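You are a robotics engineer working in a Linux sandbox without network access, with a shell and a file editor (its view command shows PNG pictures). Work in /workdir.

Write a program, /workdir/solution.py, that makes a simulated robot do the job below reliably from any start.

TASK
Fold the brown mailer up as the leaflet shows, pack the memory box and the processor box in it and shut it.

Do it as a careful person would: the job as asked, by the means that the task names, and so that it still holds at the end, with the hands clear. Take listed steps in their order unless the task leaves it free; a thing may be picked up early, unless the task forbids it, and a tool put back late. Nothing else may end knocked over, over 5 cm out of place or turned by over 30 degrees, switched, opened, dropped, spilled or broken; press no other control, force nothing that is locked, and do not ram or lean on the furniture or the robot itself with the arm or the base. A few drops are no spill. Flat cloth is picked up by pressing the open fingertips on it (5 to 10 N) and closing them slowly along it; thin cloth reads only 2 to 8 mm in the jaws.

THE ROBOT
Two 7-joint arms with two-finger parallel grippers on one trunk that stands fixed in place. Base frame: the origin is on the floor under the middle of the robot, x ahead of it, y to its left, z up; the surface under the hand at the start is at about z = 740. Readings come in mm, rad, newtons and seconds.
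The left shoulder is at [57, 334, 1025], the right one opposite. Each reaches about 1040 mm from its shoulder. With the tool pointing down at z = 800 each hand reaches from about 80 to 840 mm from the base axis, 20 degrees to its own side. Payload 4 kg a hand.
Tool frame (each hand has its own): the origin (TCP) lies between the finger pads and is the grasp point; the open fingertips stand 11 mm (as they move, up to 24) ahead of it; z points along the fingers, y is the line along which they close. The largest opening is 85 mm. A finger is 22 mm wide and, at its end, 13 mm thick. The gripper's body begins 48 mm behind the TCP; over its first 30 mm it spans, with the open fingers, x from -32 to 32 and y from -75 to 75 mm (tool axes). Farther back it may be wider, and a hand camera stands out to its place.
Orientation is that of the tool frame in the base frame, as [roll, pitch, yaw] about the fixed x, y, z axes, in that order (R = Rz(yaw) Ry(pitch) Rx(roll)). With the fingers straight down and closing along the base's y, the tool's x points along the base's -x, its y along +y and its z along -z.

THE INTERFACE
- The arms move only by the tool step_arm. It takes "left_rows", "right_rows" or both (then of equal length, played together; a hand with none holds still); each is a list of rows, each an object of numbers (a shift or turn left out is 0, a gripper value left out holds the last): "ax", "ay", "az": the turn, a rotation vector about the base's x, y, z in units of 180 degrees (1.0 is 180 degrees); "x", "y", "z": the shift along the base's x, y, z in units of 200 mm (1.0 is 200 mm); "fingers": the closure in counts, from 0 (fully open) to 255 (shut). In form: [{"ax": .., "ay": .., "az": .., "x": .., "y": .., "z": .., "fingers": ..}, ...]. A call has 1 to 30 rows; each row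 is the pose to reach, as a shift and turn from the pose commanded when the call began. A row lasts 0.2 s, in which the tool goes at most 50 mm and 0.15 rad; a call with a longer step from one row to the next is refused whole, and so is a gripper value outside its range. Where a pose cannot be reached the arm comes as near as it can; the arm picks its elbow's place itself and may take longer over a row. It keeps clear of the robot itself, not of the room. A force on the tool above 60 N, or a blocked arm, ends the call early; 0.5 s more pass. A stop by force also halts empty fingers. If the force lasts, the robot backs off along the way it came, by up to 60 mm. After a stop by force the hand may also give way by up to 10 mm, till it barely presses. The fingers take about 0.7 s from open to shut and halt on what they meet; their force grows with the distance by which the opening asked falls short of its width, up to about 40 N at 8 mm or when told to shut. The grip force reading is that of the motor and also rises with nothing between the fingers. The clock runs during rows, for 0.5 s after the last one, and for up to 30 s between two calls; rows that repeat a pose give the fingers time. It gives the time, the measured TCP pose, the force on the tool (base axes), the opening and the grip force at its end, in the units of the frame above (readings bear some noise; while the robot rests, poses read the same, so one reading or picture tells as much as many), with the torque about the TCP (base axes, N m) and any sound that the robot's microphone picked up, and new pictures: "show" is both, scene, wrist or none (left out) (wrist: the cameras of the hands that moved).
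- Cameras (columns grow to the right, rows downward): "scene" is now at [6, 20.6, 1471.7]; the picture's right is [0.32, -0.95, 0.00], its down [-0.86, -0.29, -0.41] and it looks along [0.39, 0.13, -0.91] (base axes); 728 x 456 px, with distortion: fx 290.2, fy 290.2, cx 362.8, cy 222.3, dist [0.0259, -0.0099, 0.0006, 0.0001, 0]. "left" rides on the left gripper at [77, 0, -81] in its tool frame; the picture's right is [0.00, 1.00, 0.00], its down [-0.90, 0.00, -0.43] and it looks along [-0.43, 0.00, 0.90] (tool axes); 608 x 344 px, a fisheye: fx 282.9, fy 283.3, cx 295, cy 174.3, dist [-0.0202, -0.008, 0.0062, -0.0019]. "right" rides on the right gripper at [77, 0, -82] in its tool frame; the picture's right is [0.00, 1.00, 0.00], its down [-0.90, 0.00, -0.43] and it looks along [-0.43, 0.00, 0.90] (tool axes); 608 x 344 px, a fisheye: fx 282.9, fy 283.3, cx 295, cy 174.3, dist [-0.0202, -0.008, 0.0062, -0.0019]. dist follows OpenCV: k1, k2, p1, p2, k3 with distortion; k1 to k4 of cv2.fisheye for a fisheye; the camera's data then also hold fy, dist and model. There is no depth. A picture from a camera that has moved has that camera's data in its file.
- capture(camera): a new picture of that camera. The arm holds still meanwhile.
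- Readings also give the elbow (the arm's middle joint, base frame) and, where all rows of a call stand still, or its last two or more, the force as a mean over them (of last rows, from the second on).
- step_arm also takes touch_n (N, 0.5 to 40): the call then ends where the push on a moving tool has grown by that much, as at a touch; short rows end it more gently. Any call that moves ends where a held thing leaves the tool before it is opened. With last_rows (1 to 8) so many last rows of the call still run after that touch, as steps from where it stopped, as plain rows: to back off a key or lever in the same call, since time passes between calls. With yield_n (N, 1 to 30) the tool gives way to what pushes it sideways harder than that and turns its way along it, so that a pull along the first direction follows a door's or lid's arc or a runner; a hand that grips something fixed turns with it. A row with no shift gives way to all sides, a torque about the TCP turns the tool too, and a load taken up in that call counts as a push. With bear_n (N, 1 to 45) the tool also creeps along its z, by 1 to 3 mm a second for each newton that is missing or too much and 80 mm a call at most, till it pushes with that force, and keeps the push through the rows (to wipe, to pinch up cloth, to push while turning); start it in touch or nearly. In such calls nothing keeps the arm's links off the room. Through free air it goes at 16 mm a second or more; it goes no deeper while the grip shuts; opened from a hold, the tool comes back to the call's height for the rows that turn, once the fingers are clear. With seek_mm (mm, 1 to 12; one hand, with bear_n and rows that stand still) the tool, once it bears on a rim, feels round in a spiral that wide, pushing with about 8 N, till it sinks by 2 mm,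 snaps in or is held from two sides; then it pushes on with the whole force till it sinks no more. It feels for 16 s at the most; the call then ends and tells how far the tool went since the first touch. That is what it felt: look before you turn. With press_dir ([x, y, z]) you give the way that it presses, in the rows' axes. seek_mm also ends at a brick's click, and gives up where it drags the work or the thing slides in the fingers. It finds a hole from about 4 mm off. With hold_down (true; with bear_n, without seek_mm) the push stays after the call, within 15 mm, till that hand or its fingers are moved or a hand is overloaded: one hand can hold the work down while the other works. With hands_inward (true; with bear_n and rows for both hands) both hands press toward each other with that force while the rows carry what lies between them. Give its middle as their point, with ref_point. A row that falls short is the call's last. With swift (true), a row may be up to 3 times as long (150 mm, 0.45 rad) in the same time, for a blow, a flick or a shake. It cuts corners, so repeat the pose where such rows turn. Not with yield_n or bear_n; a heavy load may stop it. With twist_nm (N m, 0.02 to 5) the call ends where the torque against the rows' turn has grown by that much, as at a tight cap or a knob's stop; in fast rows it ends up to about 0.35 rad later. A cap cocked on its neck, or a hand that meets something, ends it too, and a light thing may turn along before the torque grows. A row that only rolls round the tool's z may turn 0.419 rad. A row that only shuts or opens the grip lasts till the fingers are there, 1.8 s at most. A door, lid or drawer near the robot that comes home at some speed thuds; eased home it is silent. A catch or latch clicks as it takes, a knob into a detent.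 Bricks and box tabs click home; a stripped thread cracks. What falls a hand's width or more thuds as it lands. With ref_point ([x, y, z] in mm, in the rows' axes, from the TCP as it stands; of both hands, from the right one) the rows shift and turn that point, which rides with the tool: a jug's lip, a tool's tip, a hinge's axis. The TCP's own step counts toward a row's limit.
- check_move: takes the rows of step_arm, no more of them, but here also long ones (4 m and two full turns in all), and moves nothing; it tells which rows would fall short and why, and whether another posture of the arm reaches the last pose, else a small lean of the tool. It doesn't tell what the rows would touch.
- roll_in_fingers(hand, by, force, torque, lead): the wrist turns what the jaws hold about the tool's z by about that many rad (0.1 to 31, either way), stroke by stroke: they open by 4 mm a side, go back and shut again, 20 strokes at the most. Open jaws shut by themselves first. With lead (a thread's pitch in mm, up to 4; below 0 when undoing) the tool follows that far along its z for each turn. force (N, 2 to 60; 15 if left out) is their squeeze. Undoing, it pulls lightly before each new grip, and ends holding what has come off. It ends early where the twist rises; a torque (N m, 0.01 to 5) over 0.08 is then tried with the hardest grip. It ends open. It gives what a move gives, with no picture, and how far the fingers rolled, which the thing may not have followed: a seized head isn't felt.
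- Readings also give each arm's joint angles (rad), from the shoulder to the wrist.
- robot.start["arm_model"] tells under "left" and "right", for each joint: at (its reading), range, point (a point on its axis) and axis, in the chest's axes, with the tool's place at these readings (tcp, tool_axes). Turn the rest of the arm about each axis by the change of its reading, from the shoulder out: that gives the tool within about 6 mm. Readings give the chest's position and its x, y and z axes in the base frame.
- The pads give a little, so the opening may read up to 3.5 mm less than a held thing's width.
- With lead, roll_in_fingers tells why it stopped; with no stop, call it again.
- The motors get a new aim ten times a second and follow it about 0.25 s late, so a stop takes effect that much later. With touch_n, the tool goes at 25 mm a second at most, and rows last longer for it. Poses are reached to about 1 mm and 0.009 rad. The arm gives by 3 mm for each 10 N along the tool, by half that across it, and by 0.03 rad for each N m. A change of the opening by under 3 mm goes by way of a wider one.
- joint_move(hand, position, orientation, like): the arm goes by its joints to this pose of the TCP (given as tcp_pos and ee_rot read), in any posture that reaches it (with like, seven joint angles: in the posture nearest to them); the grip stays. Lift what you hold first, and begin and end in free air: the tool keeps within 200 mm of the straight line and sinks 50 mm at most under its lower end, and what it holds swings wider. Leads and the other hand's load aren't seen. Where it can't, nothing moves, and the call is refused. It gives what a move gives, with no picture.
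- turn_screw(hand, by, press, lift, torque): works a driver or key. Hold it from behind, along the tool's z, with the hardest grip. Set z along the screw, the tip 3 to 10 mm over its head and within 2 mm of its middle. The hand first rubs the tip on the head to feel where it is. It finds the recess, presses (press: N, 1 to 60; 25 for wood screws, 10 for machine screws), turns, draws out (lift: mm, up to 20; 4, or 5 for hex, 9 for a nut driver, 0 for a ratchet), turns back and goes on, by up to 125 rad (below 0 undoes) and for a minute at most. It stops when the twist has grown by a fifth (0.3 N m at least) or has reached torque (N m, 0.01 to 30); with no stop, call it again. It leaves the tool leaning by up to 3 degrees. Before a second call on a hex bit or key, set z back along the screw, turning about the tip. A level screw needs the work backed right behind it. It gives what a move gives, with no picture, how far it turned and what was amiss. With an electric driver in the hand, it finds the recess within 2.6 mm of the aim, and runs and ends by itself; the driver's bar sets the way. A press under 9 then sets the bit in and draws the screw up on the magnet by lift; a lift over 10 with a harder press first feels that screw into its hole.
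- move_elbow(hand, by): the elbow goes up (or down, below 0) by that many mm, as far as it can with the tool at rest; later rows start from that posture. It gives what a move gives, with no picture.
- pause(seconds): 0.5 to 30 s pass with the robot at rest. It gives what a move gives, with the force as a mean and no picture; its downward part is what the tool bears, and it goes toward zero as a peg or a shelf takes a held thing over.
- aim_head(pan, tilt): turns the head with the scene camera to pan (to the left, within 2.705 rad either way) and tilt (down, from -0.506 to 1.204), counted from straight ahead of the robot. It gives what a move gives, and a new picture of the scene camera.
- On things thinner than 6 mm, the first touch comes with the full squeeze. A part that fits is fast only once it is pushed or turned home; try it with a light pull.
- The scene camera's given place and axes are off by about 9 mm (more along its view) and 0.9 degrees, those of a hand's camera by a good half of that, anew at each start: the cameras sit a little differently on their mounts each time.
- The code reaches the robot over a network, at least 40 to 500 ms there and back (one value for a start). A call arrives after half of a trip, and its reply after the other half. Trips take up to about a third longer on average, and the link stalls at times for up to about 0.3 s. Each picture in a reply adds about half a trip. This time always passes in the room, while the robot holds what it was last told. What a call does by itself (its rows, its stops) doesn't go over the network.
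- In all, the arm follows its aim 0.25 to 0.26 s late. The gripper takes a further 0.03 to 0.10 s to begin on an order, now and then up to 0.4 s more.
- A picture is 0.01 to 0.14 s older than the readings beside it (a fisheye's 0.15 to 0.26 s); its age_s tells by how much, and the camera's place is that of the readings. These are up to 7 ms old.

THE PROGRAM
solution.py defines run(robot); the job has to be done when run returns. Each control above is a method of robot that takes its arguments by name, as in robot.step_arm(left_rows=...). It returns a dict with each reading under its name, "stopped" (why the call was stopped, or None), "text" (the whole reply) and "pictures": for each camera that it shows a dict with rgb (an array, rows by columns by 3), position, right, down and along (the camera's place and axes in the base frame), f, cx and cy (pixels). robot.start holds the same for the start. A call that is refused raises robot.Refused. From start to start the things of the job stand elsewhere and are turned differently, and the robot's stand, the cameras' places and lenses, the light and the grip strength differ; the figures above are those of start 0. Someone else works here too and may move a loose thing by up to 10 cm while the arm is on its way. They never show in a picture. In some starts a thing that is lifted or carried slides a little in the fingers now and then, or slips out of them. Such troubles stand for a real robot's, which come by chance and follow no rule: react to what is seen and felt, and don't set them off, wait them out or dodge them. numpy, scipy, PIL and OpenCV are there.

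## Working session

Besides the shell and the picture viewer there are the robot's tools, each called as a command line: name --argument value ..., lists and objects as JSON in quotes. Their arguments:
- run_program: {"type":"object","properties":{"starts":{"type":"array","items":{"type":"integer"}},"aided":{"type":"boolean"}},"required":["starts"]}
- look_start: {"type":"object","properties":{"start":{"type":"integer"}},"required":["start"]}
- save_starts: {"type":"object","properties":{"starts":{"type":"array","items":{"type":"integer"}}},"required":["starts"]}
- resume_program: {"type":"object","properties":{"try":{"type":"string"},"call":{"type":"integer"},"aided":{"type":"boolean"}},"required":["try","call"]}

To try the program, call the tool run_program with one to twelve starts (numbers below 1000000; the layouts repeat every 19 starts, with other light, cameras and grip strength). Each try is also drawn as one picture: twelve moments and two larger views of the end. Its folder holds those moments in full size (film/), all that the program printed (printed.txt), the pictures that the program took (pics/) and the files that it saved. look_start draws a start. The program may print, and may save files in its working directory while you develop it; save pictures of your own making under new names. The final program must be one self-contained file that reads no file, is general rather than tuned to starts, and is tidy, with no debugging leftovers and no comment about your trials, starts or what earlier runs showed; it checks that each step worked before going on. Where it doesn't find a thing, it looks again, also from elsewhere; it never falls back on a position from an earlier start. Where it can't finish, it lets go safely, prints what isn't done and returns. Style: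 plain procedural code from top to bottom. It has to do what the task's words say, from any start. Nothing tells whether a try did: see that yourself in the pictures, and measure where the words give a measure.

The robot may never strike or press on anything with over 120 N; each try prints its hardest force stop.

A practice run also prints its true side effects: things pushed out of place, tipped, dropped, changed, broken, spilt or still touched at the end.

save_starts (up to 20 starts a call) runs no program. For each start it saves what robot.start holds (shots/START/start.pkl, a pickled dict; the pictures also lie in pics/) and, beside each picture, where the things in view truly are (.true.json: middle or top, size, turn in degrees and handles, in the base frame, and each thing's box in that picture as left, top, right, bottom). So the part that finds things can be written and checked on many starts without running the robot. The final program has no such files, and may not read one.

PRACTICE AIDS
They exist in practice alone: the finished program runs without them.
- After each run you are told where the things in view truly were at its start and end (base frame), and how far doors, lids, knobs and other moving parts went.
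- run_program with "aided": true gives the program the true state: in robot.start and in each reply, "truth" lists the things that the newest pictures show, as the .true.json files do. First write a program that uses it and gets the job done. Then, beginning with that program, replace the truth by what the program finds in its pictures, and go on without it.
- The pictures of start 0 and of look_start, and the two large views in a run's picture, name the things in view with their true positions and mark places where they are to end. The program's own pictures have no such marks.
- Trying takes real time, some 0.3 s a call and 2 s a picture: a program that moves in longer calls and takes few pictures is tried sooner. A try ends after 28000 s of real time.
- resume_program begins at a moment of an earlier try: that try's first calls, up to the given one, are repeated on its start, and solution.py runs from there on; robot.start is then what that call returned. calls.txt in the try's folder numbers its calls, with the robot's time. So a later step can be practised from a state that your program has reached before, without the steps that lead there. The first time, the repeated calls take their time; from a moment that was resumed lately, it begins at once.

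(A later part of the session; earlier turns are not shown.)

run_program --starts '[10,12,5,8,6]' --aided true

```text
start 10: the program crashed; ended at 673 s after 358 calls; force stops 0; side effects: none; picture: runs/071_start10/film.png
truly, at the start (base frame, mm): brown mailer middle [455.0, -89.0, 741.0], turned 176.0 degrees; memory box middle [321.0, 141.0, 748.0], turned -135.0 degrees; brown mailer inside top [454.0, -93.0, 742.0], turned 176.0 degrees; processor box middle [457.0, 129.0, 748.0], turned -18.0 degrees; key switch middle [439.0, 274.0, 756.0], turned -90.0 degrees; key switch middle [439.0, 316.0, 756.0], turned -90.0 degrees; small knob middle [483.0, 402.0, 748.0], turned -90.0 degrees; key switch middle [395.0, 274.0, 756.0], turned -90.0 degrees; key switch middle [395.0, 316.0, 756.0], turned -90.0 degrees; rubber stamp middle [635.0, 115.0, 779.0], turned -100.0 degrees; leaflet middle [737.0, 460.0, 873.0], turned -90.0 degrees; switch holder middle [373.0, 295.0, 747.0], turned -90.0 degrees; small knob middle [483.0, 460.0, 748.0], turned -90.0 degrees; brown mailer lid middle [444.0, -245.0, 741.0], turned to -0.0 degrees (shut 90.0, open 0.0); key switch middle [351.0, 274.0, 756.0], turned -90.0 degrees; key switch middle [351.0, 316.0, 756.0], turned -90.0 degrees
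truly, at the end (base frame, mm): brown mailer middle [325.0, -203.0, 741.0], turned -79.0 degrees; memory box middle [309.0, -192.0, 750.0], turned -81.0 degrees; brown mailer inside top [329.0, -203.0, 742.0], turned -79.0 degrees; processor box middle [304.0, -194.0, 767.0], turned 15.0 degrees; brown mailer left lid wing middle [339.0, -102.0, 846.0], turned to -15.7 degrees (shut 90.0, open 0.0); brown mailer left wall top middle [309.0, -121.0, 797.0], turned to 95.1 degrees (shut 90.0, open 0.0); brown mailer right lid wing middle [358.0, -292.0, 837.0], turned to 41.5 degrees (shut 90.0, open 0.0); brown mailer right inner wall middle [345.0, -309.0, 787.0], turned to 82.4 degrees (shut 90.0, open 0.0); brown mailer right front ear middle [311.0, -292.0, 768.0], turned to 88.5 degrees (shut 90.0, open 0.0); brown mailer right wall top middle [350.0, -334.0, 775.0], turned to 42.0 degrees (shut 90.0, open 0.0); brown mailer lid middle [353.0, -198.0, 842.0], turned to 23.9 degrees (shut 90.0, open 0.0); brown mailer left inner wall middle [310.0, -124.0, 769.0], turned to 84.2 degrees (shut 90.0, open 0.0); brown mailer left outer wall middle [309.0, -119.0, 769.0], turned to 89.5 degrees (shut 90.0, open 0.0); brown mailer right outer wall middle [346.0, -311.0, 757.0], turned to 34.0 degrees (shut 90.0, open 0.0); brown mailer left front ear middle [280.0, -127.0, 768.0], turned to 89.4 degrees (shut 90.0, open 0.0); brown mailer right back ear middle [369.0, -281.0, 767.0], turned to 87.5 degrees (shut 90.0, open 0.0)
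truly, parts that move: brown mailer lid turns from 90 (shut) to 0 (open) degrees: -0 at the start, -5.2 to 46.1 on the way, 23.9 at the end; brown mailer tuck flap turns from 90 (shut) to 0 (open) degrees: -0 at the start, -96.8 to 116.4 on the way, 67.5 at the end; brown mailer front wall turns from 90 (shut) to 0 (open) degrees: 0 at the start, -0.2 to 151.7 on the way, 87.4 at the end; brown mailer back wall turns from 90 (shut) to 0 (open) degrees: -0 at the start, -0 to 148.4 on the way, 86.2 at the end; brown mailer left outer wall turns from 90 (shut) to 0 (open) degrees: -0 at the start, -0.9 to 90.6 on the way, 89.5 at the end; brown mailer left front ear turns from 90 (shut) to 0 (open) degrees: -0 at the start, -26 to 149.4 on the way, 89.4 at the end; brown mailer left back ear turns from 90 (shut) to 0 (open) degrees: 0 at the start, -17.6 to 145 on the way, 89.5 at the end; brown mailer left wall top turns from 90 (shut) to 0 (open) degrees: -0 at the start, -0.3 to 97.6 on the way, 95.1 at the end
Traceback (most recent call last):
  File "solution.py", line 1241, in run
    shut_lid()
    ~~~~~~~~^^
  File "solution.py", line 1114, in shut_lid
    move('left', [shifted('left', 80 * UP)], 8, 0)
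    ~~~~^^^^^^^^^^^^^^^^^^^^^^^^^^^^^^^^^^^^^^^^^^
  File "solution.py", line 217, in move
    raise Trouble('the %s hand was stopped: %s' % (hand, stopped))
<run_path>.Trouble: the left hand was stopped: stopped in row 4 (left hand): the held thing left the tool; the commanded pose is now the measured one

start 12: the program crashed; ended at 184 s after 78 calls; force stops 1, the hardest at 60 N; side effects: mailer is still touched; picture: runs/071_start12/film.png
truly, at the start (base frame, mm): brown mailer middle [556.0, 42.0, 741.0], turned 146.0 degrees; memory box middle [464.0, 270.0, 748.0], turned -144.0 degrees; brown mailer inside top [554.0, 39.0, 742.0], turned 146.0 degrees; processor box middle [616.0, 245.0, 748.0], turned 124.0 degrees; brown mailer right lid wing middle [386.0, -35.0, 741.0], turned to 0.0 degrees (shut 90.0, open 0.0); key switch middle [495.0, 424.0, 756.0], turned -90.0 degrees; brown mailer right back ear middle [425.0, 37.0, 741.0], turned to 0.0 degrees (shut 90.0, open 0.0); key switch middle [451.0, 424.0, 756.0], turned -90.0 degrees; key switch middle [539.0, 424.0, 756.0], turned -90.0 degrees; brown mailer lid middle [469.0, -88.0, 741.0], turned to -0.0 degrees (shut 90.0, open 0.0); key switch middle [495.0, 466.0, 756.0], turned -90.0 degrees; key switch middle [451.0, 466.0, 756.0], turned -90.0 degrees; key switch middle [407.0, 424.0, 756.0], turned -90.0 degrees; key switch middle [539.0, 466.0, 756.0], turned -90.0 degrees; switch holder middle [473.0, 445.0, 747.0], turned -90.0 degrees; brown mailer tuck flap middle [427.0, -150.0, 741.0], turned to -0.0 degrees (shut 90.0, open 0.0)
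truly, at the end (base frame, mm): brown mailer middle [476.0, -123.0, 741.0], turned -93.0 degrees; memory box middle [464.0, 270.0, 748.0], turned -144.0 degrees; brown mailer inside top [480.0, -123.0, 742.0], turned -93.0 degrees; processor box middle [616.0, 245.0, 748.0], turned 124.0 degrees; brown mailer front wall middle [398.0, -119.0, 744.0], turned to 6.7 degrees (shut 90.0, open 0.0); brown mailer back wall middle [555.0, -127.0, 741.0], turned to 0.2 degrees (shut 90.0, open 0.0); brown mailer right outer wall middle [470.0, -237.0, 741.0], turned to 0.6 degrees (shut 90.0, open 0.0); brown mailer left front ear middle [404.0, -14.0, 744.0], turned to 0.1 degrees (shut 90.0, open 0.0); brown mailer right back ear middle [548.0, -232.0, 741.0], turned to 0.8 degrees (shut 90.0, open 0.0); brown mailer right wall top middle [469.0, -267.0, 742.0], turned to -0.1 degrees (shut 90.0, open 0.0); brown mailer right front ear middle [394.0, -225.0, 744.0], turned to 0.2 degrees (shut 90.0, open 0.0); brown mailer lid middle [633.0, -131.0, 741.0], turned to -0.3 degrees (shut 90.0, open 0.0); brown mailer right inner wall middle [467.0, -297.0, 742.0], turned to 0.0 degrees (shut 90.0, open 0.0); brown mailer left outer wall middle [481.0, -9.0, 741.0], turned to 0.2 degrees (shut 90.0, open 0.0); brown mailer left back ear middle [558.0, -21.0, 741.0], turned to 0.4 degrees (shut 90.0, open 0.0); brown mailer right lid wing middle [629.0, -229.0, 741.0], turned to 0.3 degrees (shut 90.0, open 0.0)
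truly, parts that move: brown mailer right lid wing turns from 90 (shut) to 0 (open) degrees: 0 at the start, 0 to 0.3 on the way, 0.3 at the end; brown mailer right back ear turns from 90 (shut) to 0 (open) degrees: 0 at the start, 0 to 0.8 on the way, 0.8 at the end; brown mailer lid turns from 90 (shut) to 0 (open) degrees: -0 at the start, -0.3 to -0 on the way, -0.3 at the end; brown mailer tuck flap turns from 90 (shut) to 0 (open) degrees: -0 at the start, -0 to 0.3 on the way, 0.3 at the end; brown mailer back wall turns from 90 (shut) to 0 (open) degrees: -0 at the start, -0.1 to 0.2 on the way, 0.2 at the end; brown mailer front wall turns from 90 (shut) to 0 (open) degrees: 0 at the start, -0.3 to 24.1 on the way, 6.7 at the end; brown mailer right outer wall turns from 90 (shut) to 0 (open) degrees: -0 at the start, -0 to 0.6 on the way, 0.6 at the end; brown mailer right front ear turns from 90 (shut) to 0 (open) degrees: -0 at the start, -0 to 0.2 on the way, 0.2 at the end
Traceback (most recent call last):
  File "solution.py", line 1235, in run
    fold_ends(); save('ends')
    ~~~~~~~~~^^
  File "solution.py", line 962, in fold_ends
    raise_front_wall()
    ~~~~~~~~~~~~~~~~^^
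  File "solution.py", line 943, in raise_front_wall
    raise_edge('left', vec(-30, -106.7, 0), V, 55.6, -5)
    ~~~~~~~~~~^^^^^^^^^^^^^^^^^^^^^^^^^^^^^^^^^^^^^^^^^^
  File "solution.py", line 853, in raise_edge
    move(hand, [at(edge + (width - reach) * inward + 30 * UP, tool, face)], rest=1)
    ~~~~^^^^^^^^^^^^^^^^^^^^^^^^^^^^^^^^^^^^^^^^^^^^^^^^^^^^^^^^^^^^^^^^^^^^^^^^^^^
  File "solution.py", line 217, in move
    raise Trouble('the %s hand was stopped: %s' % (hand, stopped))
<run_path>.Trouble: the left hand was stopped: stopped in row 2 (right hand): the force on the tool passed its limit at 60 N (the readings are from after the stop); the commanded pose is now the measured one

start 5: the program crashed; ended at 659 s after 340 calls; force stops 0; side effects: mailer lid is still touched; mailer flap is still touched; mailer right inner is still touched; picture: runs/071_start5/film.png
truly, at the start (base frame, mm): brown mailer middle [529.0, -91.0, 741.0], turned 83.0 degrees; memory box middle [392.0, 112.0, 748.0], turned 77.0 degrees; brown mailer inside top [525.0, -90.0, 742.0], turned 83.0 degrees; processor box middle [517.0, 202.0, 748.0], turned -149.0 degrees; key switch middle [495.0, 324.0, 756.0], turned -90.0 degrees; key switch middle [539.0, 324.0, 756.0], turned -90.0 degrees; key switch middle [451.0, 324.0, 756.0], turned -90.0 degrees; key switch middle [407.0, 324.0, 756.0], turned -90.0 degrees; switch holder middle [473.0, 345.0, 747.0], turned -90.0 degrees; key switch middle [495.0, 366.0, 756.0], turned -90.0 degrees; key switch middle [539.0, 366.0, 756.0], turned -90.0 degrees; brown mailer left outer wall middle [514.0, -204.0, 741.0], turned to -0.0 degrees (shut 90.0, open 0.0); key switch middle [451.0, 366.0, 756.0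], turned -90.0 degrees; brown mailer left wall top middle [510.0, -234.0, 741.0], turned to -0.0 degrees (shut 90.0, open 0.0); brown mailer left back ear middle [439.0, -185.0, 741.0], turned to 0.0 degrees (shut 90.0, open 0.0); brown mailer left front ear middle [592.0, -205.0, 741.0], turned to -0.0 degrees (shut 90.0, open 0.0)
truly, at the end (base frame, mm): brown mailer middle [395.0, -146.0, 741.0], turned -82.0 degrees; memory box middle [374.0, -123.0, 750.0], turned 98.0 degrees; brown mailer inside top [399.0, -145.0, 742.0], turned -82.0 degrees; processor box middle [378.0, -136.0, 767.0], turned -178.0 degrees; brown mailer tuck flap middle [398.0, -145.0, 868.0], turned to 127.4 degrees (shut 90.0, open 0.0); brown mailer right inner wall middle [408.0, -243.0, 792.0], turned to 88.1 degrees (shut 90.0, open 0.0); brown mailer lid middle [430.0, -141.0, 843.0], turned to 25.2 degrees (shut 90.0, open 0.0); brown mailer right wall top middle [411.0, -269.0, 784.0], turned to 33.7 degrees (shut 90.0, open 0.0); brown mailer right front ear middle [365.0, -215.0, 767.0], turned to 145.3 degrees (shut 90.0, open 0.0); brown mailer right outer wall middle [408.0, -250.0, 762.0], turned to 47.1 degrees (shut 90.0, open 0.0); brown mailer left lid wing middle [400.0, -67.0, 836.0], turned to 89.1 degrees (shut 90.0, open 0.0); brown mailer right lid wing middle [420.0, -220.0, 836.0], turned to 91.5 degrees (shut 90.0, open 0.0); brown mailer right back ear middle [440.0, -209.0, 768.0], turned to 133.1 degrees (shut 90.0, open 0.0); brown mailer left inner wall middle [381.0, -40.0, 798.0], turned to 49.5 degrees (shut 90.0, open 0.0); brown mailer front wall middle [344.0, -152.0, 769.0], turned to 89.9 degrees (shut 90.0, open 0.0); brown mailer back wall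 middle [447.0, -139.0, 769.0], turned to 86.9 degrees (shut 90.0, open 0.0)
truly, parts that move: brown mailer left outer wall turns from 90 (shut) to 0 (open) degrees: -0 at the start, -0.7 to 89.5 on the way, 44.9 at the end; brown mailer left wall top turns from 90 (shut) to 0 (open) degrees: -0 at the start, -0.1 to 100.4 on the way, 53.6 at the end; brown mailer left back ear turns from 90 (shut) to 0 (open) degrees: 0 at the start, -13.6 to 144.7 on the way, 85.6 at the end; brown mailer left front ear turns from 90 (shut) to 0 (open) degrees: -0 at the start, -22.4 to 146.6 on the way, 86.6 at the end; brown mailer front wall turns from 90 (shut) to 0 (open) degrees: 0 at the start, -0.2 to 150.5 on the way, 89.9 at the end; brown mailer back wall turns from 90 (shut) to 0 (open) degrees: -0 at the start, -0 to 147.2 on the way, 86.9 at the end; brown mailer left inner wall turns from 90 (shut) to 0 (open) degrees: -0 at the start, -0 to 92.3 on the way, 49.5 at the end; brown mailer left lid wing turns from 90 (shut) to 0 (open) degrees: 0 at the start, -0.3 to 166.4 on the way, 89.1 at the end
Traceback (most recent call last):
  File "solution.py", line 1241, in run
    shut_lid()
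    ~~~~~~~~^^
  File "solution.py", line 1105, in shut_lid
    move('left', [at_lid_corner(*pair) for pair in angles])
    ~~~~^^^^^^^^^^^^^^^^^^^^^^^^^^^^^^^^^^^^^^^^^^^^^^^^^^^
  File "solution.py", line 217, in move
    raise Trouble('the %s hand was stopped: %s' % (hand, stopped))
<run_path>.Trouble: the left hand was stopped: stopped in row 7 (left hand): the held thing left the tool; the commanded pose is now the measured one

start 8: the program crashed; ended at 180 s after 104 calls; force stops 1, the hardest at 60 N; side effects: mailer is still touched; picture: runs/071_start8/film.png
truly, at the start (base frame, mm): brown mailer middle [446.0, -120.0, 741.0], turned -99.0 degrees; memory box middle [403.0, 151.0, 748.0], turned -76.0 degrees; brown mailer inside top [450.0, -121.0, 742.0], turned -99.0 degrees; processor box middle [508.0, 126.0, 748.0], turned -171.0 degrees; brown mailer right back ear middle [506.0, -237.0, 741.0], turned to 0.0 degrees (shut 90.0, open 0.0); brown mailer right outer wall middle [428.0, -233.0, 741.0], turned to -0.0 degrees (shut 90.0, open 0.0); brown mailer back wall middle [524.0, -133.0, 741.0], turned to -0.0 degrees (shut 90.0, open 0.0); brown mailer right lid wing middle [587.0, -242.0, 741.0], turned to 0.0 degrees (shut 90.0, open 0.0); brown mailer right wall top middle [423.0, -263.0, 741.0], turned to -0.0 degrees (shut 90.0, open 0.0); brown mailer lid middle [601.0, -145.0, 741.0], turned to -0.0 degrees (shut 90.0, open 0.0); brown mailer right inner wall middle [419.0, -292.0, 741.0], turned to -0.0 degrees (shut 90.0, open 0.0); brown mailer right front ear middle [353.0, -212.0, 741.0], turned to -0.0 degrees (shut 90.0, open 0.0); key switch middle [489.0, 324.0, 756.0], turned -90.0 degrees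; key switch middle [445.0, 324.0, 756.0], turned -90.0 degrees; brown mailer front wall middle [369.0, -108.0, 741.0], turned to 0.0 degrees (shut 90.0, open 0.0); brown mailer tuck flap middle [675.0, -157.0, 741.0], turned to -0.0 degrees (shut 90.0, open 0.0)
truly, at the end (base frame, mm): brown mailer middle [408.0, -123.0, 741.0], turned -93.0 degrees; memory box middle [398.0, 190.0, 748.0], turned -76.0 degrees; brown mailer inside top [412.0, -124.0, 742.0], turned -93.0 degrees; processor box middle [547.0, 232.0, 748.0], turned -172.0 degrees; brown mailer front wall middle [329.0, -119.0, 744.0], turned to 6.2 degrees (shut 90.0, open 0.0); brown mailer back wall middle [487.0, -128.0, 741.0], turned to 0.1 degrees (shut 90.0, open 0.0); brown mailer right outer wall middle [401.0, -237.0, 741.0], turned to 0.3 degrees (shut 90.0, open 0.0); brown mailer left front ear middle [336.0, -14.0, 744.0], turned to 0.0 degrees (shut 90.0, open 0.0); brown mailer right back ear middle [479.0, -233.0, 741.0], turned to 0.1 degrees (shut 90.0, open 0.0); brown mailer right wall top middle [400.0, -268.0, 741.0], turned to -0.1 degrees (shut 90.0, open 0.0); brown mailer right front ear middle [325.0, -225.0, 744.0], turned to 0.0 degrees (shut 90.0, open 0.0); brown mailer lid middle [564.0, -132.0, 741.0], turned to -0.1 degrees (shut 90.0, open 0.0); brown mailer right inner wall middle [398.0, -297.0, 741.0], turned to 0.1 degrees (shut 90.0, open 0.0); brown mailer left outer wall middle [414.0, -10.0, 741.0], turned to 0.3 degrees (shut 90.0, open 0.0); brown mailer left back ear middle [491.0, -22.0, 741.0], turned to 0.3 degrees (shut 90.0, open 0.0); brown mailer right lid wing middle [560.0, -230.0, 741.0], turned to 0.2 degrees (shut 90.0, open 0.0)
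truly, parts that move: brown mailer right back ear turns from 90 (shut) to 0 (open) degrees: 0 at the start, 0 to 0.1 on the way, 0.1 at the end; brown mailer right outer wall turns from 90 (shut) to 0 (open) degrees: -0 at the start, -0 to 0.3 on the way, 0.3 at the end; brown mailer back wall turns from 90 (shut) to 0 (open) degrees: -0 at the start, -0 to 0.1 on the way, 0.1 at the end; brown mailer right lid wing turns from 90 (shut) to 0 (open) degrees: 0 at the start, 0 to 0.2 on the way, 0.2 at the end; brown mailer right wall top turns from 90 (shut) to 0 (open) degrees: -0 at the start, -0.2 to -0 on the way, -0.1 at the end; brown mailer lid turns from 90 (shut) to 0 (open) degrees: -0 at the start, -0.1 to -0 on the way, -0.1 at the end; brown mailer right inner wall turns from 90 (shut) to 0 (open) degrees: -0 at the start, -0 to 0.2 on the way, 0.1 at the end; brown mailer right front ear turns from 90 (shut) to 0 (open) degrees: -0 at the start, -0 to -0 on the way, 0 at the end
Traceback (most recent call last):
  File "solution.py", line 1235, in run
    fold_ends(); save('ends')
    ~~~~~~~~~^^
  File "solution.py", line 962, in fold_ends
    raise_front_wall()
    ~~~~~~~~~~~~~~~~^^
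  File "solution.py", line 943, in raise_front_wall
    raise_edge('left', vec(-30, -106.7, 0), V, 55.6, -5)
    ~~~~~~~~~~^^^^^^^^^^^^^^^^^^^^^^^^^^^^^^^^^^^^^^^^^^
  File "solution.py", line 853, in raise_edge
    move(hand, [at(edge + (width - reach) * inward + 30 * UP, tool, face)], rest=1)
    ~~~~^^^^^^^^^^^^^^^^^^^^^^^^^^^^^^^^^^^^^^^^^^^^^^^^^^^^^^^^^^^^^^^^^^^^^^^^^^^
  File "solution.py", line 217, in move
    raise Trouble('the %s hand was stopped: %s' % (hand, stopped))
<run_path>.Trouble: the left hand was stopped: stopped in row 2 (right hand): the force on the tool passed its limit at 60 N (the readings are from after the stop); the commanded pose is now the measured one

start 6: the program crashed; ended at 494 s after 211 calls; force stops 0; side effects: mailer is still touched; mailer right inner is still touched; picture: runs/071_start6/film.png
truly, at the start (base frame, mm): brown mailer middle [384.0, -249.0, 741.0], turned -125.0 degrees; memory box middle [255.0, 42.0, 748.0], turned 73.0 degrees; brown mailer inside top [387.0, -252.0, 742.0], turned -125.0 degrees; processor box middle [402.0, 45.0, 748.0], turned 69.0 degrees; brown mailer right lid wing middle [458.0, -420.0, 741.0], turned to 0.0 degrees (shut 90.0, open 0.0); brown mailer tuck flap middle [574.0, -381.0, 741.0], turned to -0.0 degrees (shut 90.0, open 0.0); brown mailer left front ear middle [380.0, -119.0, 741.0], turned to -0.0 degrees (shut 90.0, open 0.0); stapler arm middle [759.0, -445.0, 781.0], turned to -0.0 degrees (shut 0.0, open 9.0); brown mailer lid middle [513.0, -339.0, 741.0], turned to -0.0 degrees (shut 90.0, open 0.0); brown mailer left inner wall middle [483.0, -106.0, 741.0], turned to -0.0 degrees (shut 90.0, open 0.0); brown mailer left wall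 top middle [466.0, -131.0, 741.0], turned to -0.0 degrees (shut 90.0, open 0.0); stapler middle [760.0, -445.0, 756.0], turned 175.0 degrees; brown mailer left outer wall middle [449.0, -156.0, 741.0], turned to 0.0 degrees (shut 90.0, open 0.0); brown mailer right back ear middle [387.0, -380.0, 741.0], turned to 0.0 degrees (shut 90.0, open 0.0); brown mailer front wall middle [319.0, -205.0, 741.0], turned to 0.0 degrees (shut 90.0, open 0.0); brown mailer back wall middle [449.0, -294.0, 741.0], turned to 0.0 degrees (shut 90.0, open 0.0)
truly, at the end (base frame, mm): brown mailer middle [331.0, -123.0, 741.0], turned -95.0 degrees; memory box middle [296.0, 173.0, 748.0], turned 72.0 degrees; brown mailer inside top [335.0, -123.0, 742.0], turned -95.0 degrees; processor box middle [543.0, 130.0, 748.0], turned 69.0 degrees; brown mailer right inner wall middle [327.0, -176.0, 804.0], turned to 62.5 degrees (shut 90.0, open 0.0); brown mailer right wall top middle [324.0, -204.0, 799.0], turned to 18.1 degrees (shut 90.0, open 0.0); brown mailer front wall middle [276.0, -118.0, 768.0], turned to 81.5 degrees (shut 90.0, open 0.0); brown mailer right outer wall middle [324.0, -207.0, 769.0], turned to 93.0 degrees (shut 90.0, open 0.0); brown mailer left front ear middle [305.0, -35.0, 770.0], turned to 86.5 degrees (shut 90.0, open 0.0); brown mailer right front ear middle [291.0, -196.0, 770.0], turned to 109.2 degrees (shut 90.0, open 0.0); brown mailer back wall middle [387.0, -127.0, 769.0], turned to 79.2 degrees (shut 90.0, open 0.0); brown mailer right back ear middle [359.0, -203.0, 771.0], turned to 104.9 degrees (shut 90.0, open 0.0); brown mailer left back ear middle [372.0, -41.0, 771.0], turned to 86.8 degrees (shut 90.0, open 0.0); brown mailer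 right lid wing middle [389.0, -226.0, 847.0], turned to 0.2 degrees (shut 90.0, open 0.0); brown mailer left outer wall middle [341.0, -9.0, 741.0], turned to 0.2 degrees (shut 90.0, open 0.0); brown mailer lid middle [397.0, -128.0, 846.0], turned to 5.0 degrees (shut 90.0, open 0.0)
truly, parts that move: brown mailer right lid wing turns from 90 (shut) to 0 (open) degrees: 0 at the start, 0 to 0.2 on the way, 0.2 at the end; brown mailer tuck flap turns from 90 (shut) to 0 (open) degrees: -0 at the start, -74.8 to 97.7 on the way, -15.2 at the end; brown mailer left front ear turns from 90 (shut) to 0 (open) degrees: -0 at the start, -27.5 to 146 on the way, 86.5 at the end; stapler arm turns from 0 (shut) to 9 (open) degrees: -0 at the start, -0 to -0 on the way, -0 at the end; brown mailer lid turns from 90 (shut) to 0 (open) degrees: -0 at the start, -0.3 to 19 on the way, 5 at the end; brown mailer left inner wall turns from 90 (shut) to 0 (open) degrees: -0 at the start, -0 to 1.1 on the way, 1 at the end; brown mailer left wall top turns from 90 (shut) to 0 (open) degrees: -0 at the start, -0.5 to 2.5 on the way, 0.7 at the end; brown mailer left outer wall turns from 90 (shut) to 0 (open) degrees: 0 at the start, -0.8 to 0.6 on the way, 0.2 at the end
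Traceback (most recent call last):
  File "solution.py", line 1237, in run
    fold_right_side(); save('right')
    ~~~~~~~~~~~~~~~^^
  File "solution.py", line 993, in fold_right_side
    lay_side_wall('right')
    ~~~~~~~~~~~~~^^^^^^^^^
  File "solution.py", line 909, in lay_side_wall
    move(hand, arc + [at((side * u, -6, w), outward(hand, lean, -5), HEEL)
    ~~~~^^^^^^^^^^^^^^^^^^^^^^^^^^^^^^^^^^^^^^^^^^^^^^^^^^^^^^^^^^^^^^^^^^
  File "solution.py", line 215, in move
    stopped = play({hand: path + path[-1:] * rest}, **options)
  File "solution.py", line 203, in play
    raise Trouble('an arm could not reach its place')
<run_path>.Trouble: an arm could not reach its place
```

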